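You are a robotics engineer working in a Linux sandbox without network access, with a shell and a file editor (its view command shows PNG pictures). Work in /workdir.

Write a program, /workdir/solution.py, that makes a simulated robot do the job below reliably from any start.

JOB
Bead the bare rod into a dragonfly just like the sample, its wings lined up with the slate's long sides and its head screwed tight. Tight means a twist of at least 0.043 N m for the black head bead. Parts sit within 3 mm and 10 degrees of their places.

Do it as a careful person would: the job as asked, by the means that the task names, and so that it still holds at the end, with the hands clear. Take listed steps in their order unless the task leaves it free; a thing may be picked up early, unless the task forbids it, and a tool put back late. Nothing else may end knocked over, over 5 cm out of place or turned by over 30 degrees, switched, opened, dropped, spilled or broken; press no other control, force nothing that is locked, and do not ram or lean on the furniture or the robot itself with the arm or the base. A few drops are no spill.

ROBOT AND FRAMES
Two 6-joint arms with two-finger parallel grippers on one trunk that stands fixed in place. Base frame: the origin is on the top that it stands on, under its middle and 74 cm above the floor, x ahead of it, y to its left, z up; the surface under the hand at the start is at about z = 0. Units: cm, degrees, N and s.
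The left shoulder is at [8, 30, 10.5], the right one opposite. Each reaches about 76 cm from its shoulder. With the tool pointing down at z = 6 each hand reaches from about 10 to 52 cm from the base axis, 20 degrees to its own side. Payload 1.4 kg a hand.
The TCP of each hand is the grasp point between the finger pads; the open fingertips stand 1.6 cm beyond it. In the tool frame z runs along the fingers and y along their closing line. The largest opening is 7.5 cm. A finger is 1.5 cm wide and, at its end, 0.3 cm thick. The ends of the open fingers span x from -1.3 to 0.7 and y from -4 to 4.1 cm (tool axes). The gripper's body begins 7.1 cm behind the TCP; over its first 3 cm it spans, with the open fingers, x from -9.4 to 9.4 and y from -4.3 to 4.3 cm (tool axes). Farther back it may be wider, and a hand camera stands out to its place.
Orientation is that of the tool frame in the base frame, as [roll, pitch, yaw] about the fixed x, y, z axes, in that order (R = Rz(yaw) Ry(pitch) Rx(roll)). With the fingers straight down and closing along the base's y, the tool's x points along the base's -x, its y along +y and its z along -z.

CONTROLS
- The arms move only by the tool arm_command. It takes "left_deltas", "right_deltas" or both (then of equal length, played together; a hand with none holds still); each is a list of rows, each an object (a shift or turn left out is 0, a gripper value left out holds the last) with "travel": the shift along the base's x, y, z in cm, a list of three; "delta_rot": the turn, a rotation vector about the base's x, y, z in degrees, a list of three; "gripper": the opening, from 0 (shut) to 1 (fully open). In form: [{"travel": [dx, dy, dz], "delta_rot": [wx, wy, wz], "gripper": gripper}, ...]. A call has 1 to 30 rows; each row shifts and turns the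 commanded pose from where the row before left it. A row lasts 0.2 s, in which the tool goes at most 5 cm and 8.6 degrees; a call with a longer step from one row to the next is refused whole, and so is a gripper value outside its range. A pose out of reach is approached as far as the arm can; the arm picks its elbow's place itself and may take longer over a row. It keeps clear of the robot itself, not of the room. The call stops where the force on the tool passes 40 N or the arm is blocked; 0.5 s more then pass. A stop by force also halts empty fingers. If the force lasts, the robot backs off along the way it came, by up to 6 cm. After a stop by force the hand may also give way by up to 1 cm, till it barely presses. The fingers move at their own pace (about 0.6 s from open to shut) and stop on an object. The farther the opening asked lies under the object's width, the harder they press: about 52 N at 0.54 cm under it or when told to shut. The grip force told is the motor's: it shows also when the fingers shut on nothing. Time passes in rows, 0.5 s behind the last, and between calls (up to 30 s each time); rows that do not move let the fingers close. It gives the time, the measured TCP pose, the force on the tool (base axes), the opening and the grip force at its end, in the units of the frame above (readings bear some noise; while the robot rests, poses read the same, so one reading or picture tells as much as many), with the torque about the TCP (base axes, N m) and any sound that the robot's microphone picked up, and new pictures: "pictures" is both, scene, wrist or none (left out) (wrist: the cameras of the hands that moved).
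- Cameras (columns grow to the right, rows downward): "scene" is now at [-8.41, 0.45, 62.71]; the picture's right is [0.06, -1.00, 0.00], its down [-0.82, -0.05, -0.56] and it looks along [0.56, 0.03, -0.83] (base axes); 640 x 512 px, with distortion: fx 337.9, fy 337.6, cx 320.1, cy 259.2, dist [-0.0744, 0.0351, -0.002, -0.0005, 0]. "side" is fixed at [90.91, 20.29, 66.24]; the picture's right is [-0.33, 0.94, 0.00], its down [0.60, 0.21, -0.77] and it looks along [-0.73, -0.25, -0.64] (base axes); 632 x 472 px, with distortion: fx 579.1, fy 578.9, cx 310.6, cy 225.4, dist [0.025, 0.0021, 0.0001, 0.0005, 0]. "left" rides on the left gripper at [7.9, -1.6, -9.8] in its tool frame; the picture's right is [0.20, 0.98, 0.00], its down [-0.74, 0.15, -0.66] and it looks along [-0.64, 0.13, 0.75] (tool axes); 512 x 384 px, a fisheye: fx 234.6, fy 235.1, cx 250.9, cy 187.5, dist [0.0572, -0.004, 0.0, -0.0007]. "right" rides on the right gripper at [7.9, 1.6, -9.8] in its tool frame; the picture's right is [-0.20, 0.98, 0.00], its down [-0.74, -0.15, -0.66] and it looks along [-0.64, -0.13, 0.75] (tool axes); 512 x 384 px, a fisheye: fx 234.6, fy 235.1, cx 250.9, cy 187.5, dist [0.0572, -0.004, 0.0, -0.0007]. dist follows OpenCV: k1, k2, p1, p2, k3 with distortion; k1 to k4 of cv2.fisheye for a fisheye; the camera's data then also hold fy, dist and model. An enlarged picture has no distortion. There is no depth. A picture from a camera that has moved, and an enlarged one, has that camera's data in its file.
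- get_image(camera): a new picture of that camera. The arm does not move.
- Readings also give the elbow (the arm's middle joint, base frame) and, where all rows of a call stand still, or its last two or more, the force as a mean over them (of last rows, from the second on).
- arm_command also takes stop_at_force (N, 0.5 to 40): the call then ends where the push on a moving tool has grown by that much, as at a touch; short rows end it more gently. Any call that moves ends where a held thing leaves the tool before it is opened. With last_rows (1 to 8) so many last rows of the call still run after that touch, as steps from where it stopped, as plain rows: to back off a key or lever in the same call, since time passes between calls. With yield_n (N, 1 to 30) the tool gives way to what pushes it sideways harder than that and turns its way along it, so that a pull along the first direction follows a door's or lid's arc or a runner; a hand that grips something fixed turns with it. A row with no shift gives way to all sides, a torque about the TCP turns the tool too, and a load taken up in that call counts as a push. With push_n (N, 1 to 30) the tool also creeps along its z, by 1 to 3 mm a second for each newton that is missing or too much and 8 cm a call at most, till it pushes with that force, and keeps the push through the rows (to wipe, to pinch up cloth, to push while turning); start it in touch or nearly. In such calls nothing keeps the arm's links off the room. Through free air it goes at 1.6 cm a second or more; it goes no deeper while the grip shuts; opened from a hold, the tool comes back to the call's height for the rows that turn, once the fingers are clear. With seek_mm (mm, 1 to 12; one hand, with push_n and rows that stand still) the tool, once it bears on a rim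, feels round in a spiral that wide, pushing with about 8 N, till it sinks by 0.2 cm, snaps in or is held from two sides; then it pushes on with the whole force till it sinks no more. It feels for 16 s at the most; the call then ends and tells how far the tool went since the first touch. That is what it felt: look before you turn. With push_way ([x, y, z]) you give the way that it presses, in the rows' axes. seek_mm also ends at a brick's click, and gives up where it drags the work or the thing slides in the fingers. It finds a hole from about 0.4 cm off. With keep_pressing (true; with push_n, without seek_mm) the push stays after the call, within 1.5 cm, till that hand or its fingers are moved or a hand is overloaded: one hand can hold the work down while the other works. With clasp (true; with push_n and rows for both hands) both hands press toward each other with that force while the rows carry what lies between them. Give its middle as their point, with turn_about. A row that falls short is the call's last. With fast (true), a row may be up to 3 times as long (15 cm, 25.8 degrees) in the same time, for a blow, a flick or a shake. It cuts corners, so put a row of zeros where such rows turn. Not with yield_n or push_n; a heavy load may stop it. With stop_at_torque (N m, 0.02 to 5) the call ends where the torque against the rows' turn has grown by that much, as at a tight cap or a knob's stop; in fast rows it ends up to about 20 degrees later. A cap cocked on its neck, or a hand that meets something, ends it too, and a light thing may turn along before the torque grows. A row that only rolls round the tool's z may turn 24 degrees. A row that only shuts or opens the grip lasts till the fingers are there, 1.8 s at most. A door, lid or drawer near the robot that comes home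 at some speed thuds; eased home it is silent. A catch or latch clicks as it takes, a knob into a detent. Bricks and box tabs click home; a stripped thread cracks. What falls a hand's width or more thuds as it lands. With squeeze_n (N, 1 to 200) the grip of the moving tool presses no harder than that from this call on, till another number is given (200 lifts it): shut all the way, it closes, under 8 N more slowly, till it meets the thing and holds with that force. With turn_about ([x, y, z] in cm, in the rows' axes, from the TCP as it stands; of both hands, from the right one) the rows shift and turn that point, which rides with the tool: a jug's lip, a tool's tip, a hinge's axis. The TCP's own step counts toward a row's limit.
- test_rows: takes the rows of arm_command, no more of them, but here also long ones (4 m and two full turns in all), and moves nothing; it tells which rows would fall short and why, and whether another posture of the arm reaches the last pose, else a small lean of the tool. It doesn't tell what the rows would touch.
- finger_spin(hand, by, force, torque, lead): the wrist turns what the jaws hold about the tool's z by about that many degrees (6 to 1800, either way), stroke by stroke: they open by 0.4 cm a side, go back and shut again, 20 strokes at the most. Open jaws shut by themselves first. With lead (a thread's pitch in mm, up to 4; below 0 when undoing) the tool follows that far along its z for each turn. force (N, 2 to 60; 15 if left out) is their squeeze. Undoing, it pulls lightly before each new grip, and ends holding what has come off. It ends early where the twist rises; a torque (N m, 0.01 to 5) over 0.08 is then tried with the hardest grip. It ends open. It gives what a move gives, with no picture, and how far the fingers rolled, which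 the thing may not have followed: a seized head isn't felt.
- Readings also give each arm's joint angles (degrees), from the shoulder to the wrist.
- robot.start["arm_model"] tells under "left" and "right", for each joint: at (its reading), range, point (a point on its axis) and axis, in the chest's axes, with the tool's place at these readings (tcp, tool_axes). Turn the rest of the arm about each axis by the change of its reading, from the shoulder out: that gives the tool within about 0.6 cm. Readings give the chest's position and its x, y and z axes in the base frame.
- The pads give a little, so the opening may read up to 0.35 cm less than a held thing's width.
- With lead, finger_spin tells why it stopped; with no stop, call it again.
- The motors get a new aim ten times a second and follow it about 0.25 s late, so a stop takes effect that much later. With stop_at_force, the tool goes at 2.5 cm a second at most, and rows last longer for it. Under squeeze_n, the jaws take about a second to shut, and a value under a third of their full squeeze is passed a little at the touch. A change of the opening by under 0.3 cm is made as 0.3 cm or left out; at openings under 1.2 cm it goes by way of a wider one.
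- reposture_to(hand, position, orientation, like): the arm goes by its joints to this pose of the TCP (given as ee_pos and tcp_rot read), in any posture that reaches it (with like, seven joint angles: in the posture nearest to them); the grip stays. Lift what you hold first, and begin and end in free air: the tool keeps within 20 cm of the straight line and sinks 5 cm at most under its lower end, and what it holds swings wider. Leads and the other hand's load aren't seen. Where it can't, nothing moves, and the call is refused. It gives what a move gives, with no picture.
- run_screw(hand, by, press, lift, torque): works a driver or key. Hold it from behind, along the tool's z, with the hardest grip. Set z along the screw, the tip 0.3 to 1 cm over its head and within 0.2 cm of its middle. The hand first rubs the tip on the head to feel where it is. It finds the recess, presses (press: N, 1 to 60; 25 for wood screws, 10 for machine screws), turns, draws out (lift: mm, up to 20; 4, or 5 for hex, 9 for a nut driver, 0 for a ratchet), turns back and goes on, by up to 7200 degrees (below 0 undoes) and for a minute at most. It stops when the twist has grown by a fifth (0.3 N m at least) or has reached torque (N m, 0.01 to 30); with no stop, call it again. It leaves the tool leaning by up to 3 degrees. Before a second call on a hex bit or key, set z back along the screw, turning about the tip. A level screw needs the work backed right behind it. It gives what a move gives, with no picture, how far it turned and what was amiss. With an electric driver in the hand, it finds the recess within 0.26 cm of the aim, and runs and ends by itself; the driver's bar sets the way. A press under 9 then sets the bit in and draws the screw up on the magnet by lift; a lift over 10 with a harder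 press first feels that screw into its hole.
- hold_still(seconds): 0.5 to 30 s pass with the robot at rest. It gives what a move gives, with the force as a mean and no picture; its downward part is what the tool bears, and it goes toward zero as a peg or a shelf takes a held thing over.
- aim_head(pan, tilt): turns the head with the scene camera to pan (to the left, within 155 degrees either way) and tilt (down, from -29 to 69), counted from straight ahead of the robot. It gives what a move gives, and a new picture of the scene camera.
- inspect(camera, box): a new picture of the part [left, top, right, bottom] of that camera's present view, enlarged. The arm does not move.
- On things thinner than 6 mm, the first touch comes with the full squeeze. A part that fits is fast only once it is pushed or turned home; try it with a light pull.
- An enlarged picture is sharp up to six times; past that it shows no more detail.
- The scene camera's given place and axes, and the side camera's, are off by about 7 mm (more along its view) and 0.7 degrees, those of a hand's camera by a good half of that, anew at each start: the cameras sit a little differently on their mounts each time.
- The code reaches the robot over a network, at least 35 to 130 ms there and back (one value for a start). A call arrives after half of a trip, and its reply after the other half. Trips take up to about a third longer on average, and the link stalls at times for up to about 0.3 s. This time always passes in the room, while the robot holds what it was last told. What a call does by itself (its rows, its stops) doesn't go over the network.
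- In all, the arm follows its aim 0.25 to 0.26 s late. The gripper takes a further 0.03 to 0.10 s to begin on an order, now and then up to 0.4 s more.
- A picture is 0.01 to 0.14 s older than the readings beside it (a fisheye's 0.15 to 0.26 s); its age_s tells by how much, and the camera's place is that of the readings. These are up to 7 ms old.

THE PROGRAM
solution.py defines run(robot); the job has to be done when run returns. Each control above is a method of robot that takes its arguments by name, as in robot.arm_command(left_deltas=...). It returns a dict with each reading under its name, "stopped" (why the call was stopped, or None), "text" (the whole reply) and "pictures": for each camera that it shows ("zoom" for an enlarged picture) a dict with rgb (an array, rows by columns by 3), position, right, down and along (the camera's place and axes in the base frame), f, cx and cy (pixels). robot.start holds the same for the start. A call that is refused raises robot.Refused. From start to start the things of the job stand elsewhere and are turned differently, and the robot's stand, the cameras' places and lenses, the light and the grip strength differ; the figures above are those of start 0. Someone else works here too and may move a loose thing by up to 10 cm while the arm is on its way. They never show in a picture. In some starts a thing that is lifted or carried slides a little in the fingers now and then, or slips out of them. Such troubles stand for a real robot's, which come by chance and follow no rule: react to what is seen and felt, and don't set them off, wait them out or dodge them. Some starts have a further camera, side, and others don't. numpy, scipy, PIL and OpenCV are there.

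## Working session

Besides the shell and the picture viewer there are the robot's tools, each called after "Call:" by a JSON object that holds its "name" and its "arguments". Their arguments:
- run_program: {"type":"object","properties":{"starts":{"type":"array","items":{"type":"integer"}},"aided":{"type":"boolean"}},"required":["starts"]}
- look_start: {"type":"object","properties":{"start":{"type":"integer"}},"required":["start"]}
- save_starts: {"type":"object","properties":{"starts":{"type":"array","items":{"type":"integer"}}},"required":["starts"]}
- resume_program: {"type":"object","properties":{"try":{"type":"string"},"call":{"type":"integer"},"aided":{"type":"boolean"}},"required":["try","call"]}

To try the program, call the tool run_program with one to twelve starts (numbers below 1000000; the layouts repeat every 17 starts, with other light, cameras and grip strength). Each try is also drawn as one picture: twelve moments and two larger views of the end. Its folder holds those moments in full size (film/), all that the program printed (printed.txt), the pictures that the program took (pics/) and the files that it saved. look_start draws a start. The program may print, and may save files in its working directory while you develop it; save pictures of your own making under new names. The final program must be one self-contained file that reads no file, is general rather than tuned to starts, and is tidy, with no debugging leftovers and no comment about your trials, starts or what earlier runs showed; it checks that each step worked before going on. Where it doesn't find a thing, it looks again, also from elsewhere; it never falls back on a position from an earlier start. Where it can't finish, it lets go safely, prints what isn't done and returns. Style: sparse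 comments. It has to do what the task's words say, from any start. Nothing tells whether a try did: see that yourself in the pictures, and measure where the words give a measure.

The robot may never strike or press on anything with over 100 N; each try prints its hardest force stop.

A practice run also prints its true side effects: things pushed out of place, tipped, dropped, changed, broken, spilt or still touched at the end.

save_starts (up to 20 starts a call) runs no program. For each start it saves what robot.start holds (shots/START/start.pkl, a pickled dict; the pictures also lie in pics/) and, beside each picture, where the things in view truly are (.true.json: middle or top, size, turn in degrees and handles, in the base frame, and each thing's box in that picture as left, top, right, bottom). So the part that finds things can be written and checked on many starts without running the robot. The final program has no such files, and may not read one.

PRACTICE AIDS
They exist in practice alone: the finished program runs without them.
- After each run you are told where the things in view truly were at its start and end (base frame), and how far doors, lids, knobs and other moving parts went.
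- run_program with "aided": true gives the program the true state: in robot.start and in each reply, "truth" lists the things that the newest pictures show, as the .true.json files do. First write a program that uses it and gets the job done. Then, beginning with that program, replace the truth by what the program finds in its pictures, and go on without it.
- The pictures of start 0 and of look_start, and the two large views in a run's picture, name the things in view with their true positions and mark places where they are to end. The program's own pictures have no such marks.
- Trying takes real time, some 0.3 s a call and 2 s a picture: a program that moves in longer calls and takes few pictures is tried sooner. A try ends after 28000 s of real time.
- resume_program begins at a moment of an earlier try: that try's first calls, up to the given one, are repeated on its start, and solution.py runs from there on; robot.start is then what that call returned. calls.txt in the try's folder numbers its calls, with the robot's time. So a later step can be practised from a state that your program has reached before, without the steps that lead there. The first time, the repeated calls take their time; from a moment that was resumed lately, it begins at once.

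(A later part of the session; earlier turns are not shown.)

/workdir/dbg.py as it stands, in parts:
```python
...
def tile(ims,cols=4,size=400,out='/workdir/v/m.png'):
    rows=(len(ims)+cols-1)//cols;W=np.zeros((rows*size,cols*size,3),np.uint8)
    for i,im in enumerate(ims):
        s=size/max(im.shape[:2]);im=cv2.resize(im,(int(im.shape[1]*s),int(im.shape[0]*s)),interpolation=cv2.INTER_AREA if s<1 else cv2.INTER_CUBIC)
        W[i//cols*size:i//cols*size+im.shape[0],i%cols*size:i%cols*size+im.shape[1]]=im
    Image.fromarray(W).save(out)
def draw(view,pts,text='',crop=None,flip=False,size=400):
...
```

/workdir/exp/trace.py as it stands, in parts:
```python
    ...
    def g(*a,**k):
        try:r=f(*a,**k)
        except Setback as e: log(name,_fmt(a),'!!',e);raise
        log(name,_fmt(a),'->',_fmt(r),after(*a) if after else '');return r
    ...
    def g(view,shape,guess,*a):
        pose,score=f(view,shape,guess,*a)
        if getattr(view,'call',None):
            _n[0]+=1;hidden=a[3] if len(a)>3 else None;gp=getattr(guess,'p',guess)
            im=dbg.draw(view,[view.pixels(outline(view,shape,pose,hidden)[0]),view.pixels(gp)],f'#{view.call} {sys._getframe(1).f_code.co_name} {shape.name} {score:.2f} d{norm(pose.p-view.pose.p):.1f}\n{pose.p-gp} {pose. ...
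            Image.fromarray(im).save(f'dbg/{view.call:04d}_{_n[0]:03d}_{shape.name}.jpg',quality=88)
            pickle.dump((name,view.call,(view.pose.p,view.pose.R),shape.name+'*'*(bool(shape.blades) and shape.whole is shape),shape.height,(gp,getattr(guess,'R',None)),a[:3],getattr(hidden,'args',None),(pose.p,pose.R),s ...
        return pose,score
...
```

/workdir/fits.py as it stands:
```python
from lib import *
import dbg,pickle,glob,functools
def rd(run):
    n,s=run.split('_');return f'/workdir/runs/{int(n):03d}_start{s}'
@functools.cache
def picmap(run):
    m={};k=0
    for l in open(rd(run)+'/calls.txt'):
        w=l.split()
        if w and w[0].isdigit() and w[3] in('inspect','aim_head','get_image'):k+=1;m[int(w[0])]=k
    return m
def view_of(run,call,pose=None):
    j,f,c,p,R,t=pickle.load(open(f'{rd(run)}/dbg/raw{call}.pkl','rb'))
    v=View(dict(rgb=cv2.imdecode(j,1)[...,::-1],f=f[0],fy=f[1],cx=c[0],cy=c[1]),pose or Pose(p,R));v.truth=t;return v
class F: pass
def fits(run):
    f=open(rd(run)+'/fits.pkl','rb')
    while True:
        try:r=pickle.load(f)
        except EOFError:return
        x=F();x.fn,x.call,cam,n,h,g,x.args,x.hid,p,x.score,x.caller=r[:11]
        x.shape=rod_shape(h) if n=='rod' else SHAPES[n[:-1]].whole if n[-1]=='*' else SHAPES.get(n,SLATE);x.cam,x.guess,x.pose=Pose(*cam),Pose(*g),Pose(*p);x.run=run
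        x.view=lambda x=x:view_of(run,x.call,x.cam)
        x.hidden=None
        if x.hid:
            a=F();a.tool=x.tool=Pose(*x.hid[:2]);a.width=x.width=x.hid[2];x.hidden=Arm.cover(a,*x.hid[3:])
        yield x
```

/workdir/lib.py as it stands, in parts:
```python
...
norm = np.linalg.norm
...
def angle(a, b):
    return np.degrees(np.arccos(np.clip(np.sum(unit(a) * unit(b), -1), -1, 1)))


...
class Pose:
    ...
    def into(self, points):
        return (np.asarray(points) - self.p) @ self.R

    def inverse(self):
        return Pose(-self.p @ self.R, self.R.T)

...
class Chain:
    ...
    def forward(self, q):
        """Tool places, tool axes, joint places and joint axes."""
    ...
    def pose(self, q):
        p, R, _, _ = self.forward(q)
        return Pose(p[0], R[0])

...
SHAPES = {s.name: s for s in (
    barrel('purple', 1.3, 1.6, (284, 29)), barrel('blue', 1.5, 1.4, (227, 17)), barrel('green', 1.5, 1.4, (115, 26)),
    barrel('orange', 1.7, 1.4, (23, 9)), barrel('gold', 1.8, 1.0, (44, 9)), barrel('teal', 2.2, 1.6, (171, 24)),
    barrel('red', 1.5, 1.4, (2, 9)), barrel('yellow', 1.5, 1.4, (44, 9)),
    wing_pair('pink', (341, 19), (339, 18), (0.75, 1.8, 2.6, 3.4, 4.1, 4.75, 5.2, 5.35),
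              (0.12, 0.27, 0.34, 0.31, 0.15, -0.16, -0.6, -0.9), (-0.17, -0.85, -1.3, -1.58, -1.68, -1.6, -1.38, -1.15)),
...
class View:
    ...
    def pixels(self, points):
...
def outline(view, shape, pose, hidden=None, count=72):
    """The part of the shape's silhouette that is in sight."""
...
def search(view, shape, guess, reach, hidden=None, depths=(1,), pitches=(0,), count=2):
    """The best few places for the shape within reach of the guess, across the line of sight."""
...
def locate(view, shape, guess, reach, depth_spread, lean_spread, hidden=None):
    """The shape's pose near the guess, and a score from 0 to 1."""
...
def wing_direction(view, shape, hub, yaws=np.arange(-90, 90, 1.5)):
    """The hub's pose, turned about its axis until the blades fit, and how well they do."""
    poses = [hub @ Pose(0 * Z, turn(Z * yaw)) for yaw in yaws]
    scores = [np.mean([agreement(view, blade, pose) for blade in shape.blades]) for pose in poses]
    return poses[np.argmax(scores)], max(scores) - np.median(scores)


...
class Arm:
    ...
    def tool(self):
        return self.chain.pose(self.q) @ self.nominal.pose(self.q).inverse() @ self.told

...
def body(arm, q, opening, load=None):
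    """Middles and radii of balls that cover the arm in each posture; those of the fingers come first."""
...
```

View /workdir/v/m.png

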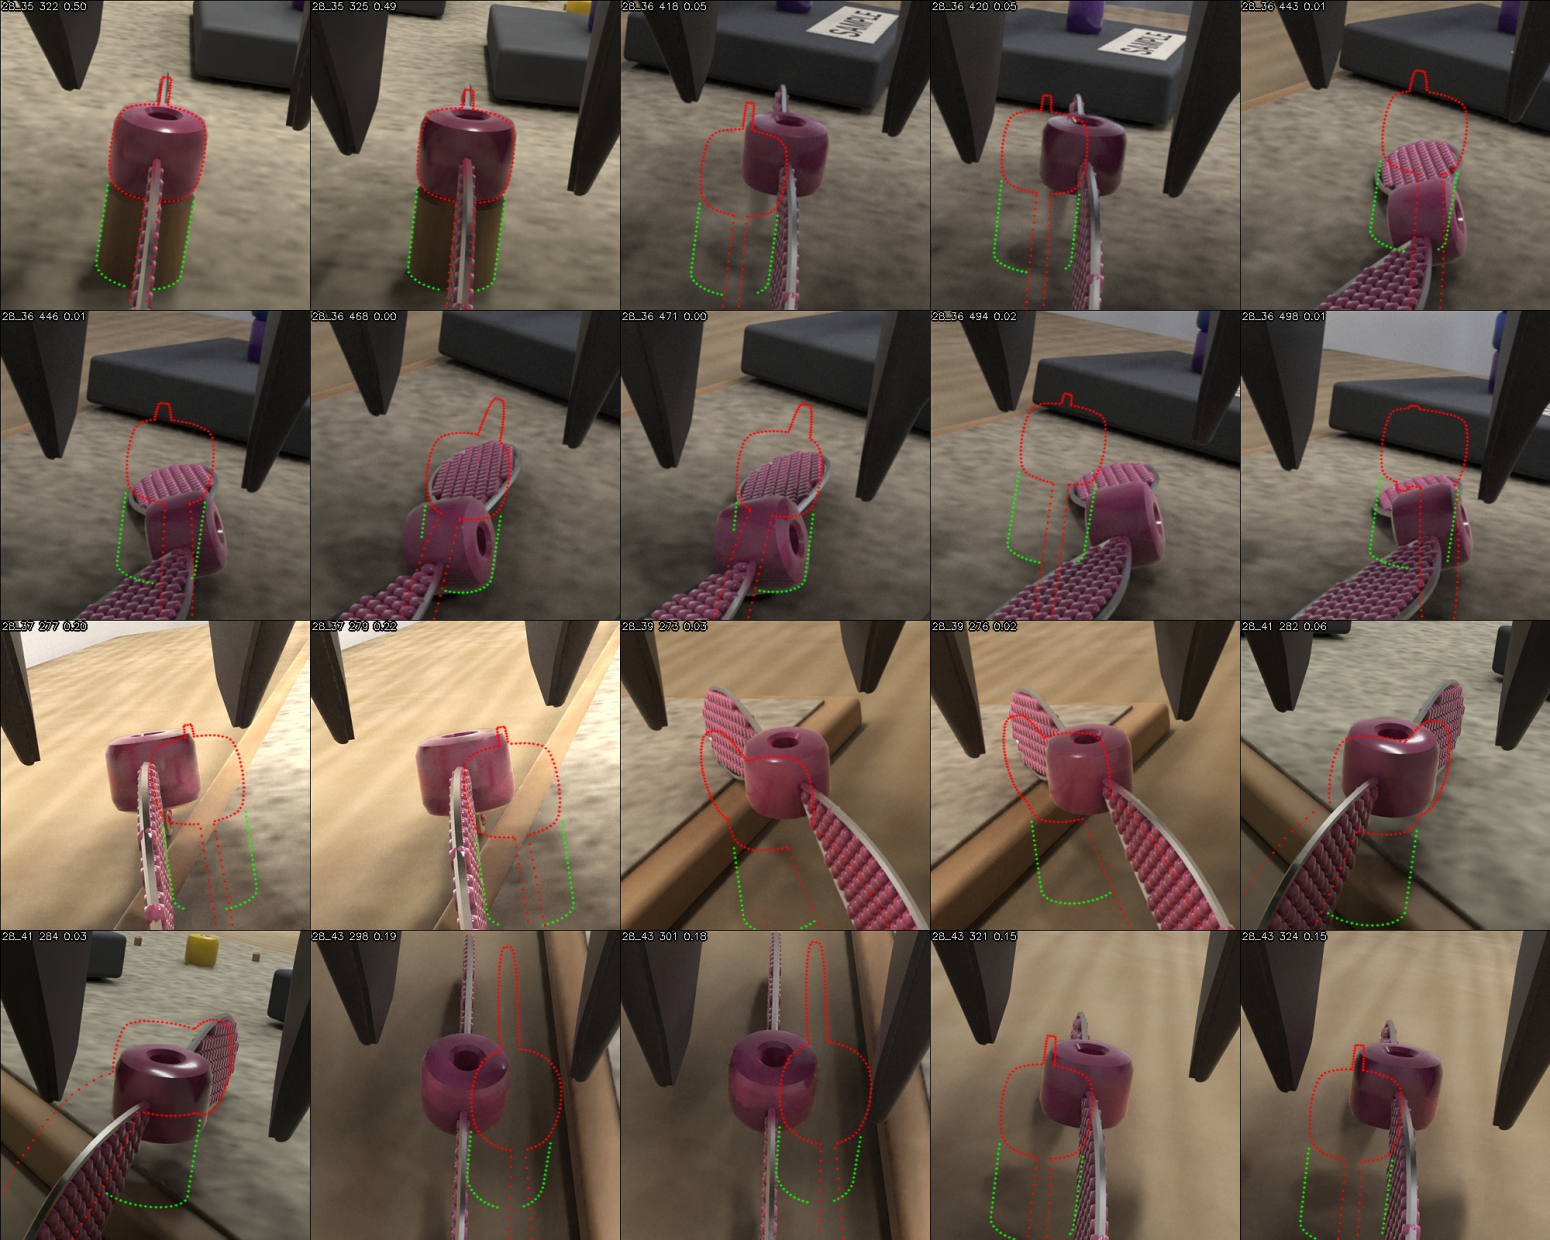

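```bash
cd /workdir; grep -h "STOP\|REACH" runs/028_start{35,36,43,44,45,48}/log.txt | cut -c1-420; grep -h "!!" runs/028_start{35,43,44,45,48}/log.txt | grep -v "stand is not" | cut -c1-150; awk -F'[ #]' '$2>=72 && $2<=79' runs/028_start36/moves.txt | cut -c1-150; head -c 1500 fake.py; cat sim.py | head -60
```

```text
128#79 STOP stopped in row 7 (left hand): the arm was blocked (arm near the other arm); the commanded pose is now the measured one [([52.0, -12.7, 0.0, 97.9, 60.8, 107.9, 24.5], [3.61, 32.99, 36.32], [-2.5, 1.0, -2.9]), ([72.1, 0.3, 0.0, 124.8, 16.8, 93.1, 2.2], [6.7, -28.0, 36.9], [0.6, 0.2, 0.2])] [[43.0, 8.0, 75.0, 63.0, 101.0, 15.0], [45.0, 3.0, 80.0, 62.0, 103.0, 17.0], [48.0, -3.0, 88.0, 61.0, 105.0, 21.0], [51
741#423 STOP stopped in row 6 (left hand): the held thing left the tool; the commanded pose is now the measured one [([34.5, -4.9, 0.0, 125.3, 24.4, 111.5, 28.2], [5.8, 30.08, 36.8], [0.1, -0.6, -0.7]), ([61.1, -9.4, 0.0, 103.3, 47.5, 110.4, 19.7], [4.92, -31.99, 36.49], [0.6, 0.1, -0.2])] [[35.0, -4.0, 126.0, 21.0, 112.0, 29.0], [35.0, -5.0, 126.0, 23.0, 112.0, 29.0], [35.0, -5.0, 125.0, 24.0, 112.0, 29.0], [35.0, -
705#418 REACH ['left hand out of reach, approached as far as the arm can: row 1 (row 1: the arm would meet the other arm; short by 0.4 cm and 1.0 degrees)'] [[54.0, 10.4, 0.0, 85.0, 58.2, 137.8, 50.1], [22.5, 4.5, 0.0, 85.9, 63.1, 48.5, -53.6]] [[54.0, 13.0, 85.0, 58.0, 138.0, 50.0], [54.0, 13.0, 85.0, 58.0, 138.0, 50.0], [54.0, 13.0, 85.0, 58.0, 138.0, 50.0], [54.0, 11.0, 85.0, 58.0, 138.0, 50.0]]
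1794#920 STOP stopped in row 8 (left hand): the held thing left the tool; the commanded pose is now the measured one [([35.5, 4.7, 0.0, 87.5, 53.3, 91.7, 1.3], [9.4, 27.6, 36.8], [0.5, 0.0, 0.6]), ([52.1, 18.5, 0.0, 123.5, -19.4, 78.3, -55.0], [12.39, -21.79, 35.49], [-0.2, -0.2, 6.8])] [[40.0, 7.0, 83.0, 59.0, 109.0, 27.0], [40.0, 6.0, 85.0, 57.0, 107.0, 24.0], [39.0, 5.0, 86.0, 55.0, 104.0, 19.0], [38.0, 5.0, 87.0,
1796#921 STOP stopped in row 7 (left hand): the held thing left the tool; the commanded pose is now the measured one [([17.7, -25.0, 0.0, 104.6, 58.8, 92.9, 1.8], [-2.7, 32.81, 34.4], [1.6, -0.6, 1.8]), ([52.4, 18.8, 0.0, 123.8, -20.7, 77.7, -55.2], [12.39, -21.71, 35.51], [-2.0, -0.5, 5.8])] [[35.0, 1.0, 90.0, 54.0, 91.0, 1.0], [35.0, -4.0, 94.0, 55.0, 91.0, 1.0], [33.0, -10.0, 98.0, 56.0, 92.0, 1.0], [28.0, -14.0, 
345#213 STOP stopped in row 3 (right hand): the force on the tool passed its limit at 40 N (the readings are from after the stop); th [([36.1, 16.5, 0.0, 67.1, 59.3, 98.1, 10.5], [13.7, 24.41, 35.79], [0.3, 0.8, 0.3]), ([22.3, -9.7, 0.0, 148.9, -3.7, 93.1, 1.6], [3.69, -30.91, 36.5], [-0.7, 0.0, 1.5])] [[22.0, -9.0, 149.0, -4.0, 93.0, 2.0], [22.0, -9.0, 149.0, -4.0, 93.0, 2.0], [22.0, -9.0, 149.0, -4.0, 93.0, 2.0], [
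808#486 REACH ["left hand out of reach, approached as far as the arm can: row 8 (row 8: the arm would meet the robot's body; short by 0.6 cm and 1.0 degrees)"] [[0.6, -49.1, 0.0, 136.3, 53.5, 77.2, -14.8], [-7.7, -52.9, 0.0, 114.3, 67.7, 93.5, 1.0]] [[-12.0, -50.0, 117.0, 66.0, 85.0, -3.0], [-11.0, -50.0, 119.0, 64.0, 84.0, -4.0], [-9.0, -50.0, 122.0, 62.0, 83.0, -6.0], [-7.0, -50.0, 125.0, 60.0, 81.0, -9.0], [-5.0, 
822#502 REACH ["left hand out of reach, approached as far as the arm can: row 8 (row 8: the arm would meet the robot's body; short by 2.0 cm and 5.0 degrees)"] [[0.9, -50.5, 0.0, 136.7, 52.6, 77.6, -14.1], [-7.7, -52.8, 0.0, 114.3, 67.8, 93.6, 1.0]] [[-11.0, -50.0, 118.0, 64.0, 86.0, -3.0], [-9.0, -50.0, 120.0, 63.0, 85.0, -4.0], [-7.0, -50.0, 124.0, 60.0, 84.0, -6.0], [-5.0, -50.0, 127.0, 58.0, 82.0, -8.0], [-3.0, -
834#518 REACH ["left hand out of reach, approached as far as the arm can: row 9 (row 9: the arm would meet the robot's body; short by 1.8 cm and 5.0 degrees)"] [[-1.4, -47.8, 0.0, 137.0, 52.9, 73.4, -19.9], [-7.7, -52.8, 0.0, 114.3, 67.8, 93.6, 1.0]] [[-12.0, -50.0, 117.0, 65.0, 85.0, -4.0], [-11.0, -50.0, 120.0, 64.0, 84.0, -5.0], [-9.0, -50.0, 123.0, 62.0, 82.0, -8.0], [-7.0, -50.0, 126.0, 60.0, 80.0, -10.0], [-6.0
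1975#1004 STOP stopped in row 13 (left hand): the held thing left the tool; the commanded pose is now the measured one [([26.4, 24.8, 0.0, 60.0, 62.3, 72.7, -23.3], [17.7, 24.19, 34.48], [1.3, -1.9, 0.7]), ([47.1, 29.2, 0.0, 107.3, -13.6, 84.3, -52.8], [16.11, -19.09, 33.6], [-0.2, -1.1, 4.6])] [[32.0, 23.0, 64.0, 60.0, 97.0, 12.0], [31.0, 23.0, 64.0, 60.0, 95.0, 9.0], [30.0, 21.0, 66.0, 58.0, 92.0, 4.0], [30.0, 20.0
1992#1020 REACH ["right hand out of reach, approached as far as the arm can: row 2 (row 2: the arm would meet the robot's body; short by 2.3 cm and 3.0 degrees)"] [[-11.6, -51.6, 0.0, 114.7, 67.3, 88.0, -0.6], [-6.1, -60.3, 0.0, 133.8, 60.7, 95.7, 2.4]] [[-6.0, -57.0, 120.0, 64.0, 96.0, 2.0], [-6.0, -58.0, 125.0, 63.0, 95.0, 2.0], [-7.0, -56.0, 121.0, 65.0, 94.0, 1.0], [-8.0, -53.0, 116.0, 68.0, 94.0, 1.0], [-8.0, -5
306#177 STOP stopped in row 3 (left hand): the force on the tool passed its limit at 40 N (the readings are from after the stop); the [([12.1, -17.8, 0.0, 151.5, 10.4, 85.2, -4.5], [0.11, 31.3, 35.6], [-0.2, 0.9, -0.7]), ([60.5, -9.3, 0.0, 102.4, 49.3, 109.4, 22.9], [4.9, -32.01, 36.61], [0.5, 0.9, 0.0])] [[12.0, -17.0, 152.0, 10.0, 85.0, -4.0], [12.0, -17.0, 152.0, 10.0, 85.0, -4.0], [12.0, -17.0, 152.0, 10.0, 85.0,
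195#126 look_at_load R !! the green bead is not in the fingers
195#126 add_part  0 !! the green bead is not in the fingers
801#485 add_part  0 !! the white wings could not be lined up with the rod
1683#892 screw_tight  !! the head is not on the rod
678#394 add_part  0 !! the teal bead could not be lined up with the rod
39#30 examine L purple[34.95 21.01  1.74]z[-0. -0.  1.]x-0s1.23 !! the purple bead is not where it was
39#30 add_part  0.00 !! the purple bead is not where it was
705#418 slide_on  L 0.56 !! the left arm was held up: out of reach
705#418 add_part  0 !! the left arm was held up: out of reach
1794#920 screw_tight  !! the left arm was held up: stopped in row 8 (left hand): the held thing left the tool; the commanded pose is now the measured 
345#213 close_in R green [ 36.48 -18.22   0.43]z[-0.  0.  1.]x-127 [-0.67 -0.24  1.16]z[ 0.65  0.24 -0.72]x-160 !! the right arm was held up: stopped 
345#213 add_part  0 !! the right arm was held up: stopped in row 3 (right hand): the force on the tool passed its limit at 40 N (the readings are from
808#486 add_part  0 !! the left arm was held up: out of reach
822#502 add_part  0.50 !! the left arm was held up: out of reach
834#518 add_part  1.00 !! the left arm was held up: out of reach
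952#591 examine L head[18.04 -1.92  2.1 ]z[-0.71  0.71  0.  ]x45s1.00 !! the black head bead is not where it was
952#591 add_part  0 !! the black head bead is not where it was
1975#1004 screw_tight  !! the left arm was held up: stopped in row 13 (left hand): the held thing left the tool; the commanded pose is now the measure
1992#1020 screw_tight  !! the right arm was held up: out of reach
2042#1052 screw_tight  !! the head is not on the rod
306#177 close_in L blue [31.31 23.75  0.6 ]z[-0.  0.  1.]x0 [-0.59  0.22  1.2 ]z[ 0.6  -0.23 -0.77]x159 !! the left arm was held up: stopped in row 3 
306#177 add_part  0 !! the left arm was held up: stopped in row 3 (left hand): the force on the tool passed its limit at 40 N (the readings are from a
838#480 add_part  0 !! it is not clear how the black head bead lies
118#73 r _sink/sink/_play q [ 72.2   6.6 126.8   8.4  93.2   2.3] q-aim [ 0.  -0.1 -0.1  0.   0.   0. ] c [18.14  7.38  1.14] w 3.2 f [-0. -1. -1.] dm
121#75 r pick/grip/_play q [ 72.2   6.6 126.8   8.4  93.2   2.3] q-aim [ 0.  -0.1 -0.1  0.   0.   0. ] c [18.14  7.4   1.16] w 1.38 f [-0. -1.  1.] dm
123#76 r glide/follow/_play q [ 72.3   4.8 125.3  11.6  93.2   2.3] q-aim [ 0.  -0.2  0.5 -0.5 -0.  -0. ] c [18.07  7.3   2.52] w 1.38 f [-1. -2. -0.]
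125#77 r glide/follow/_play q [ 72.2   0.3 124.8  16.8  93.1   2.2] q-aim [-0.1 -0.1  0.1 -0.  -0.1 -0.1] c [17.75  6.16  4.66] w 1.36 f [ 0. -1. -1.]
128#79 l travel/follow/_play q [ 52.  -12.7  97.9  60.8 107.9  24.5] q-aim [0. 0. 0. 0. 0. 0.] c [27.98  8.86 19.72] w 7.47 f [-2.  1. -3.] dm [-0.02 
from lib import *
import dbg,pickle,lay
ORDER=[SHAPES[n] for n in 'purple blue green blue green orange gold pink teal white gold head'.split()]
def nm(t): return next(n for n in list(SHAPES)+['board','stand','sample'] if n in t['name'])
class Rb: start=pickle.load(open('/workdir/shots/0/start.pkl','rb'))
def world(s):
    T=lay.truth(s);G={nm(t):t for t in T}
    P=lambda n,z:Pose(np.r_[G[n]['centre'][:2],z],turn(Z*G[n]['yaw']))
    b,st,sa=P('board',1),P('stand',2.8),P('sample',2.8)
    loose=[Part(SHAPES[nm(t)],Pose(np.array(t['centre'])+Z*{'pink':.55,'white':-.55}.get(nm(t),0),turn(Z*t['yaw'])@turn(X*(t['tilt'] if nm(t)=='head' else t['tilt']%180)))) for t in T if nm(t) in SHAPES]
    return b,st,sa,loose
"""kinematic smoke test: python sim.py layouts..."""
import lib,sys,time,traceback
from fake import *
class V:
    def __init__(s,pose):s.pose=pose
class Robot:
    class Refused(Exception):pass
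    def __init__(s,n):
        s.start=Rb.start;s.board,s.stand,s.sample,s.loose=world(n);s.A={k:Arm(Rb,k) for k in('left','right')};s.t=0;s.on=[];s.hits={};s.picks=0
        for a in s.A.values():a.cmd=a.told;a.held=None;a.g=7.5
    def arm_command(s,**k):
        name='left' if 'left_deltas' in k else 'right';a=s.A[name];rows=k[name+'_deltas'];assert 0<len(rows)<=30;s.t+=.2*len(rows)+.6;P=[]
        for r in rows:
            assert norm(r['travel'])<=5 and norm(r['delta_rot'])<=8.6,r
            a.cmd=Pose(a.cmd.p+r['travel'],turn(r['delta_rot'])@a.cmd.R);P.append(a.cmd);a.g=r.get('gripper',a.g/7.5)*7.5
        q,ok=a.chain.solve(P,a.aim);a.aim=q[-1];Q=[]
        for x in q:a.q=np.clip(a.q,x-STICTION*.95,x+STICTION*.95);Q.append(a.q)
        t=a.chain.pose(a.q)
        if a.held:a.held.pose=t@a.rel
        fixed=FIXTURES+stacked(s.sample,ORDER)+[Part(SLATE,s.sample),TABLE,Part(BOARD,s.board)]+[p for p in s.loose if norm(p.pose.p-t.out(GRIP_POINT))>1 and p is not a.held]
        c=clearance(a,np.array(Q),a.width,fixed).min()
        if c<-.15:s.hits[round(s.t)]=(round(float(c),1),min(fixed,key=lambda p:clearance(a,np.array(Q),a.width,[p]).min()).shape.name)
        if a.g<.1 and not a.held:
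            c=[p for p in s.loose+s.on if norm(p.pose.p-t.out(GRIP_POINT))<1]
            a.width=2*c[-1].shape.radius if c else 0
            if c and c[-1] in s.loose:a.held=c[-1];a.rel=t.inverse()@c[-1].pose;a.rel.p[1]=0;s.picks+=1
        elif a.g>.1:
            a.width=a.g;p,a.held=a.held,None
            if p and p.pose.p[2]>10:
                s.loose.remove(p);s.on.append(p);p.pose=Pose(stacked(s.stand,[x.shape for x in s.on])[-1].pose.p,turn(Z*(bearing(p.pose.R[:,0])+12)))
            elif p:
                ax=p.pose.R[:,2];e=min((Z,-Z,unit(ax*[1,1,0])),key=lambda e:angle(e,ax));p.pose=p.pose.turned(turn_between(ax,e),p.pose.p)
                p.pose=p.pose.shifted(Z*(floor_under(s.board,p.pose.p)-lowest_point(p)))
            if a.g<.6:
                for p in s.on:p.pose.R=s.stand.R
        return {name+'_ee_pos':t.p,name+'_tcp_rot':Rotation.from_matrix(t.R).as_euler('xyz',degrees=True),name+'_joint angles':np.insert(a.q,2,0),name+'_width':a.width,name+'_wrist_force':0*Z,name+'_wrist_torque':0*Z,'stopped':None,'text':'' if ok.all() or norm(a.chain.forward(q)[0]-[p.p for p in P],axis=1).max()<2 else 'out of reach'}
def locate(view,shape,guess,*a):
    if shape.name=='rod':return Pose(W.stand.p+Z*ROD_LENGTH,np.eye(3)),.4
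    if shape is SLATE:return guess,.1
    p=min((p for p in W.loose+W.on if p.shape.name==shape.name),key=lambda p:norm(p.pose.p-guess.p),default=None)
    return (Pose(p.pose.p,p.pose.R*([1,-1,-1] if p.pose.R[:,2]@guess.R[:,2]<0 and p.shape is not HEAD else 1)),.9) if p and norm(p.pose.p-guess.p)<3 else (guess,0)
def survey(b):
    b.park_both();b.board,b.stand,b.sample=W.board,W.stand,W.sample;b.readings=[(ORDER,1)];b.parts=[Part(p.shape,p.pose) for p in W.loose]
lib.locate=lib.identify=locate;lib.read_stack=lambda *a:(ORDER,1);lib.wing_direction=lambda v,s,h,*a:locate(v,s,h)
Arm.calibrate=Arm.learn=lambda *a,**k:True;Arm.look=lambda a,*k:V(a.tool@a.mount);Bench.survey=survey;Bench.look_at_stand=lambda b:b.park_both()
lib.touch_down=lambda a,d:a.sink(.6)
_mg=lib.measure_gap
def mg(b,a):
    o=b.other(a);t=b.tip(a);W.__dict__.setdefault('ang',{})[b.done]=f"{a.name[0]}{angle((t-(a.tool@a.mount).p)*[1,1,0],(t-(o.tool@o.mount).p)*[1,1,0]):.0f}";return _mg(b,a)
lib.measure_gap=mg
if __name__=='__main__':
  for n in map(int,sys.argv[1:]):
    W=Robot(n);t0=time.time()
    try:lib.run(W)
    except Exception:traceback.print_exc(limit=-3)
    print('layout',n,'on',len(W.on),'picks',W.picks,f'sim {W.t:.0f} cpu {time.time()-t0:.0f}',list(W.hits.items())[:6],*W.ang.values(),flush=True)
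```

```bash
cd /workdir; cat > t31.py <<'E'
from fake import *
L,R=Arm(Rb,'left'),Arm(Rb,'right')
for ql,qr,wl,wr in(([52.0,-12.7,97.9,60.8,107.9,24.5],[72.1,0.3,124.8,16.8,93.1,2.2],7.5,1.4),([54,13,85,58,138,50.],[22.5,4.5,85.9,63.1,48.5,-53.6],1.4,7.5)):
    a,ra=body(L,np.array(ql),wl);b,rb=body(R,np.array(qr),wr);g=cdist(a[0],b[0])-ra[:,None]-rb
    for k in np.argsort(g.ravel())[:3]:
        i,j=np.unravel_index(k,g.shape);print(i,j,len(ra),g[i,j].round(2),a[0,i],b[0,j],ra[i],rb[j])
    print(R.chain.forward(np.array(qr))[2][0,2:4])
for A,q in((L,[0.6,-49.1,136.3,53.5,77.2,-14.8]),(L,[0.9,-50.5,136.7,52.6,77.6,-14.1]),(L,[-1.4,-47.8,137.0,52.9,73.4,-19.9]),(R,[-6.1,-60.3,133.8,60.7,95.7,2.4])):
    a,ra=body(A,np.array(q),3.2);n=54;d=norm(a[0,:n]-A.chain.points[1],axis=1)-ra[:n];i=d.argmin();print(i,d[i].round(1),a[0,i],A.chain.pose(np.array(q)).p)
import re,glob
m=[]
for f in glob.glob('runs/028*/moves.txt'):
    for l in open(f):
        A=L if l.split()[1]=='l' else R;q=np.array(re.search(r' q \[([^\]]*)\]',l)[1].split(),float)
        a,ra=body(A,q,3.2);m.append(((norm(a[0,:n]-A.chain.points[1],axis=1)-ra[:n]).min().round(1),f[14:16],l.split()[0]))
print([(float(a),b,c) for a,b,c in sorted(m)[:14]])
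E
python t31.py; grep "choose_grasp  white\|set_down" runs/028_start45/log.txt | cut -c1-140;  awk -F'[ #]' '$2>=916 && $2<=921' runs/028_start44/moves.txt | cut -c1-170; grep " stroke" runs/028_start44/log.txt | tail -2 | cut -c1-60; grep -B14 "teal bead could not" runs/028_start43/log.txt | grep -v sink | cut -c1-170
```

```text
33 49 68 4.28 [23.37  4.67 25.73] [16.28  1.4  24.1 ] 1.1 2.6
21 42 68 4.79 [25.88  4.58 21.29] [20.38  5.4  16.69] 0.24 2.2
18 42 68 4.8 [26.14  4.57 20.85] [20.38  5.4  16.69] 0.16 2.2
[[  6.64 -27.97  36.9 ]
 [ 13.87  -5.61  27.72]]
36 11 68 4.95 [32.59  0.62 23.72] [32.02 -7.02 23.87] 2.2 0.52
45 17 68 5.07 [31.08  1.95 28.86] [31.38 -7.4  28.32] 3.2 1.1
46 17 68 5.08 [28.8   1.3  30.69] [31.38 -7.4  28.32] 3.2 1.1
[[  9.75 -28.44  36.82]
 [ 32.42 -19.05  42.65]]
53 4.5 [10.31 30.32 16.28] [24.01 27.22 13.81]
53 4.4 [10.34 30.18 16.17] [24.14 27.19 14.13]
53 4.4 [10.82 31.23 15.78] [24.26 27.13 13.28]
53 5.6 [  7.3  -28.35  17.59] [ 20.72 -33.05  16.43]
[(4.4, '45', '822#502'), (4.4, '45', '834#518'), (4.5, '45', '808#486'), (5.6, '45', '1992#1020'), (6.0, '43', '554#299'), (6.0, '43', '555#300'), (6.0, '43', '558#302'), (6.1, '43', '552#297'), (6.3, '43', '548#296'), (6.3, '43', '560#303'), (7.6, '45', '1986#1006'), (7.9, '35', '1695#895'), (8.0, '44', '1805#923'), (8.1, '45', '2056#1055')]
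213#128 sink r -0.10 b0.00 got -0.04 r33 set_down
217#130 set_down  R -> None 
700#432 choose_grasp  white[26.2  14.86  2.79]z[-0. -0.  1.]x3s1.10 0 -> G(1.9 l white az-7 t35 sl0 w3.2) 
936#583 sink r -0.10 b0.00 got -0.41 r31 set_down
940#585 set_down  R -> None 
1011#628 sink r -0.10 b0.00 got -0.04 r32 set_down
1015#630 set_down  R -> None 
1790#917 l glide/follow/_play q [ 41.1   9.3  81.6  60.4 110.4  29.8] q-aim [ 0.1  0.4  0.2  0.1 -0.   0.2] c [37.07  7.54 17.48] w 4.0 f [ 0.  1. -1.] dm [0.01 0.04 0.01
1792#919 l stroke/grip/_play q [ 41.1   9.3  81.5  60.5 110.6  29.7] q-aim [ 0.1  0.2 -0.   0.1  0.2 -0. ] c [37.05  7.6  17.51] w 2.17 f [-2.  1.  0.] dm [-0.03  0.03 -0
1794#920 l circle/follow/_play q [35.5  4.7 87.5 53.3 91.7  1.3] q-aim [0. 0. 0. 0. 0. 0.] c [37.12  7.87 17.63] w 2.11 f [0. 0. 1.] dm [ 0.03  0.02 -0.01]
1796#921 l travel/follow/_play q [ 17.7 -25.  104.6  58.8  92.9   1.8] q-aim [0. 0. 0. 0. 0. 0.] c [30.88 22.63 21.99] w 0.85 f [ 2. -1.  2.] dm [ 0.   -0.02  0.01]
1703#849 stroke 36 40 -> 36.83 -2.86 [37.02  6.82 18.22] tw0
1720#856 stroke 50 40 -> 36.90 -4.72 [37.34  7.59 18.23] tw0
668#375 measure_gap  L -> None ax[-0. -0.] TRUE slate [37.5, 5.5, 9.5] y0.0 t0 | large [36.7, 6.0, 19.2] y12.0 t26
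668#376 look_at_load L -> None teal[-0.52  0.08  0.91]z[-0.68  0.1  -0.73]x88s1.00 w2.13
668#377 find_tip  R -> True [ 0.03 -0.05 -0.03]
668#378 find_tip  L -> True [-0.02  0.16 -0.33]
672#381 measure_gap  L -> None ax[ 0.01 -0.01] TRUE slate [37.5, 5.5, 9.5] y0.0 t0 | large [36.7, 6.1, 18.5] y18.0 t25
672#382 look_at_load L -> None teal[-0.54  0.1   0.96]z[-0.68  0.1  -0.73]x88s1.00 w2.13
672#383 find_tip  R -> True [ 0.   -0.09 -0.3 ]
672#384 find_tip  L -> True [-0.22  0.11 -0.91]
675#387 measure_gap  L -> None ax[-0.  0.] TRUE slate [37.5, 5.5, 9.5] y0.0 t0 | large [36.5, 6.0, 18.5] y9.0 t26
675#388 look_at_load L -> None teal[-0.58  0.09  0.99]z[-0.68  0.1  -0.73]x88s1.00 w2.13
675#389 find_tip  R -> True [-0.01 -0.07 -0.31]
675#390 find_tip  L -> True [-0.17  0.23 -0.97]
678#393 measure_gap  L -> None ax[0.   0.01] TRUE slate [37.5, 5.5, 9.5] y0.0 t0 | large [36.3, 5.9, 18.3] y20.0 t26
678#394 look_at_load L -> None teal[-0.6   0.1   1.05]z[-0.68  0.1  -0.73]x88s1.00 w2.13
678#394 add_part  0 !! the teal bead could not be lined up with the rod
```

```bash
cd /workdir; cat > t32.py <<'E'
from fake import *
import re,glob
L,R=Arm(Rb,'left'),Arm(Rb,'right')
def feats(ql,qr,wl=4,wr=4):
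    o=[]
    for ends in (lambda p,R,j:[j[3],p],lambda p,R,j:[j[5],p],lambda p,R,j:[p-R[:,2]*15,p],lambda p,R,j:[j[5],j[5]+R[:,2]*10]):
        S=[]
        for A,q in((L,ql),(R,qr)):
            p,Rr,j,_=A.chain.forward(np.array(q));S.append(np.vstack([np.linspace(*ends(p[0],Rr[0],j[0]),20),np.linspace(j[0,2],j[0,3],15),np.linspace(j[0,3],j[0,5],8)]))
        o.append(cdist(*S).min())
    a,ra=body(L,np.array(ql),wl);b,rb=body(R,np.array(qr),wr);o.append((cdist(a[0],b[0])-ra[:,None]-rb).min())
    return np.round(o,1)
print(feats([52.0,-12.7,97.9,60.8,107.9,24.5],[72.1,0.3,124.8,16.8,93.1,2.2],7.5,1.4),feats([54,13,85,58,138,50.],[22.5,4.5,85.9,63.1,48.5,-53.6],1.4,7.5))
m=[]
for f in glob.glob('runs/028*/moves.txt'):
    Q={};W={}
    for l in open(f):
        Q[l.split()[1]]=np.array(re.search(r' q \[([^\]]*)\]',l)[1].split(),float);W[l.split()[1]]=float(re.search(r' w (\S+)',l)[1])
        if len(Q)==2:m.append(feats(Q['l'],Q['r'],W['l'],W['r']))
print(np.percentile(m,[0,.1,.3,1,3,10],axis=0))
E
python t32.py; grep "^128#79 STOP" runs/028_start36/log.txt | cut -c330-; grep -A28 -m1 "choose_grasp  teal" runs/028_start43/log.txt | cut -c1-150 | sed 's/TRUE slate[^|]*//'
```

```text
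[13.8 13.8 13.7 16.6  4.3] [12.7 11.9 12.1 10.8  4.9]
[[10.   10.   10.    9.4   1.2 ]
 [10.2  10.16 10.2   9.66  1.9 ]
 [10.3  10.3  10.3   9.8   2.38]
 [10.7  10.5  10.7  10.2   2.8 ]
 [11.1  10.8  11.1  11.    3.3 ]
 [11.9  11.5  11.9  12.6   4.1 ]]
.0, 15.0], [45.0, 3.0, 80.0, 62.0, 103.0, 17.0], [48.0, -3.0, 88.0, 61.0, 105.0, 21.0], [51.0, -10.0, 95.0, 60.0, 108.0, 24.0], [53.0, -15.0, 101.0, 60.0, 110.0, 27.0], [54.0, -18.0, 103.0, 59.0, 110.0, 28.0], [54.0, -18.0, 103.0, 59.0, 110.0, 28.0], [54.0, -18.0, 103.0, 59.0, 110.0, 28.0], [53.0, -16.0, 103.0, 60.0, 110.0, 27.0]]
625#347 choose_grasp  teal[31.08 -8.66  0.81]z[ 0.04 -0.53  0.84]x1s0.91 0 -> G(2.6 l teal az-86 t12 sl0 w3.9) 
633#350 examine L teal[31.08 -8.66  0.81]z[ 0.04 -0.53  0.84]x1s0.91 -> [31.09 -9.04  0.95]z[ 0.13 -0.5   0.85]x4 TRUE large [30.4, -9.2, 1.1] y-35.0 
646#355 sink l 1.33 b-0.15 got 1.50 r46 sink_to
647#356 sink l -0.16 b-0.30 got -0.17 r47 sink_to
647#357 close_in L teal [31.09 -9.04  0.95]z[ 0.13 -0.5   0.85]x4 [-0.    0.02  1.3 ]z[ 0.01 -0.21 -0.98]x94 -> [31.02 -9.26  0.73]z[ 0.13 -0.5   0.85
654#361 look_at_load L -> None teal[-0.44  0.08  0.78]z[-0.68  0.1  -0.73]x88s1.00 w2.13
663#364 look_at_load L -> None teal[-0.47  0.08  0.82]z[-0.68  0.1  -0.73]x88s1.00 w2.13
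663#365 find_tip  R -> True [ 0.04 -0.07  0.01]
663#366 find_tip  L -> True [0.08 0.09 0.09]
666#369 measure_gap  L -> None ax[-0.01 -0.  ] | large [36.7, 5.8, 19.4] y15.0 t26
666#370 look_at_load L -> None teal[-0.49  0.09  0.87]z[-0.68  0.1  -0.73]x88s1.00 w2.13
666#371 find_tip  R -> True [ 0.03 -0.05 -0.02]
666#372 find_tip  L -> True [ 0.01  0.13 -0.2 ]
668#375 measure_gap  L -> None ax[-0. -0.] | large [36.7, 6.0, 19.2] y12.0 t26
668#376 look_at_load L -> None teal[-0.52  0.08  0.91]z[-0.68  0.1  -0.73]x88s1.00 w2.13
668#377 find_tip  R -> True [ 0.03 -0.05 -0.03]
668#378 find_tip  L -> True [-0.02  0.16 -0.33]
672#381 measure_gap  L -> None ax[ 0.01 -0.01] | large [36.7, 6.1, 18.5] y18.0 t25
672#382 look_at_load L -> None teal[-0.54  0.1   0.96]z[-0.68  0.1  -0.73]x88s1.00 w2.13
672#383 find_tip  R -> True [ 0.   -0.09 -0.3 ]
672#384 find_tip  L -> True [-0.22  0.11 -0.91]
675#387 measure_gap  L -> None ax[-0.  0.] | large [36.5, 6.0, 18.5] y9.0 t26
675#388 look_at_load L -> None teal[-0.58  0.09  0.99]z[-0.68  0.1  -0.73]x88s1.00 w2.13
675#389 find_tip  R -> True [-0.01 -0.07 -0.31]
675#390 find_tip  L -> True [-0.17  0.23 -0.97]
678#393 measure_gap  L -> None ax[0.   0.01] | large [36.3, 5.9, 18.3] y20.0 t26
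678#394 look_at_load L -> None teal[-0.6   0.1   1.05]z[-0.68  0.1  -0.73]x88s1.00 w2.13
678#394 add_part  0 !! the teal bead could not be lined up with the rod
684#396 look_at_load L -> None teal[-0.48  0.3   1.1 ]z[-0.68  0.1  -0.73]x88s1.00 w2.13
```

```bash
cd /workdir; cat > t33.py <<'E'
from fits import *
import sys,time
ims=[]
for run in sys.argv[2:]:
    k=0
    for x in fits(run):
        if x.shape.name!=sys.argv[1]:continue
        if x.caller=='examine':k=0
        if x.caller=='look_at_load':
            k+=1
            if k==1:local=x.tool.inverse()@x.guess
            if k>2:continue
            v=x.view();g=x.tool@local;S=SHAPES[x.shape.name];t0=time.time()
            g2,fit=wing_direction(v,S,g,np.arange(-18,18.1,.5))
            p,s=locate(v,x.shape,g2,0.4,0.2,4,x.hidden)
            yaw=lambda p:round(90-angle(p.R[:,0],x.tool.R[:,1]),1)
            print(run,x.call,yaw(g),yaw(g2),yaw(p),round(fit,2),round(s,2),x.tool.into(p.p).round(2),round(x.score,2),x.width)
            ims.append(dbg.draw(v,[v.pixels(outline(v,x.shape,p,x.hidden)[0]),v.pixels(outline(v,x.shape,g2,x.hidden)[0])[::3]],f'{run} {x.call} {fit:.2f} {s:.2f}',flip=v.pose.R[2,1]>0,size=400))
dbg.tile(ims[:20],5,310)
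E
rm -f v/m.png; python t33.py white 28_{35,37,39,41,43,44,45,48}
```

```text
28_35 397 -9.8 0.2 -0.4 0.17 0.13 [ 0.23 -0.31  1.56] 0.28 1.36
28_35 400 -9.8 0.2 -0.1 0.27 0.09 [0.14 0.01 1.49] 0.25 1.36
28_35 525 0.1 -0.4 -0.2 0.56 0.49 [0.28 0.01 1.49] 0.48 1.42
28_35 528 0.1 -2.9 -3.2 0.3 0.42 [ 0.31 -0.04  1.49] 0.31 1.41
28_37 433 -9.7 -18.2 -18.7 0.32 0.5 [ 0.19 -0.01  1.69] 0.31 1.34
28_37 436 -9.7 -18.7 -19.3 0.23 0.44 [-0.03 -0.12  1.5 ] 0.12 1.34
28_39 352 -0.1 0.9 0.7 0.33 0.23 [0.36 0.01 1.31] 0.27 1.43
28_39 355 -0.1 3.9 4.2 0.27 0.13 [ 0.34 -0.03  1.31] 0.39 1.43
28_41 353 -10.2 -21.7 -21.5 0.43 0.37 [ 0.43 -0.    1.55] 0.17 1.36
28_41 356 -10.2 -21.7 -21.0 0.32 0.42 [ 0.61 -0.04  1.33] 0.19 1.36
28_43 465 -9.7 -11.2 -10.9 0.55 0.49 [0.45 0.01 1.42] 0.36 1.44
28_43 468 -9.7 -14.2 -14.1 0.36 0.39 [ 0.24 -0.05  1.33] 0.23 1.4
28_44 404 -9.9 -15.4 -15.1 0.34 0.39 [ 0.45 -0.03  1.31] 0.28 1.36
28_44 407 -9.9 -14.4 -15.1 0.32 0.46 [ 0.58 -0.03  1.16] 0.28 1.36
28_44 458 -9.8 -11.3 -10.6 0.2 0.37 [ 0.32 -0.01  1.41] 0.41 1.4
28_44 461 -9.8 -0.3 -1.0 0.27 0.18 [ 0.11 -0.33  1.55] 0.37 1.4
28_45 445 10.1 10.1 9.9 0.43 0.41 [-0.06  0.03  1.33] 0.41 1.41
28_45 448 10.1 10.1 10.2 0.58 0.49 [ 0.09 -0.01  1.48] 0.48 1.41
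28_48 406 -10.2 -8.7 -9.0 0.28 0.42 [ 0.18 -0.01  1.41] 0.42 1.41
28_48 409 -10.2 -11.7 -11.1 0.24 0.32 [ 0.15 -0.02  1.42] 0.4 1.41
```

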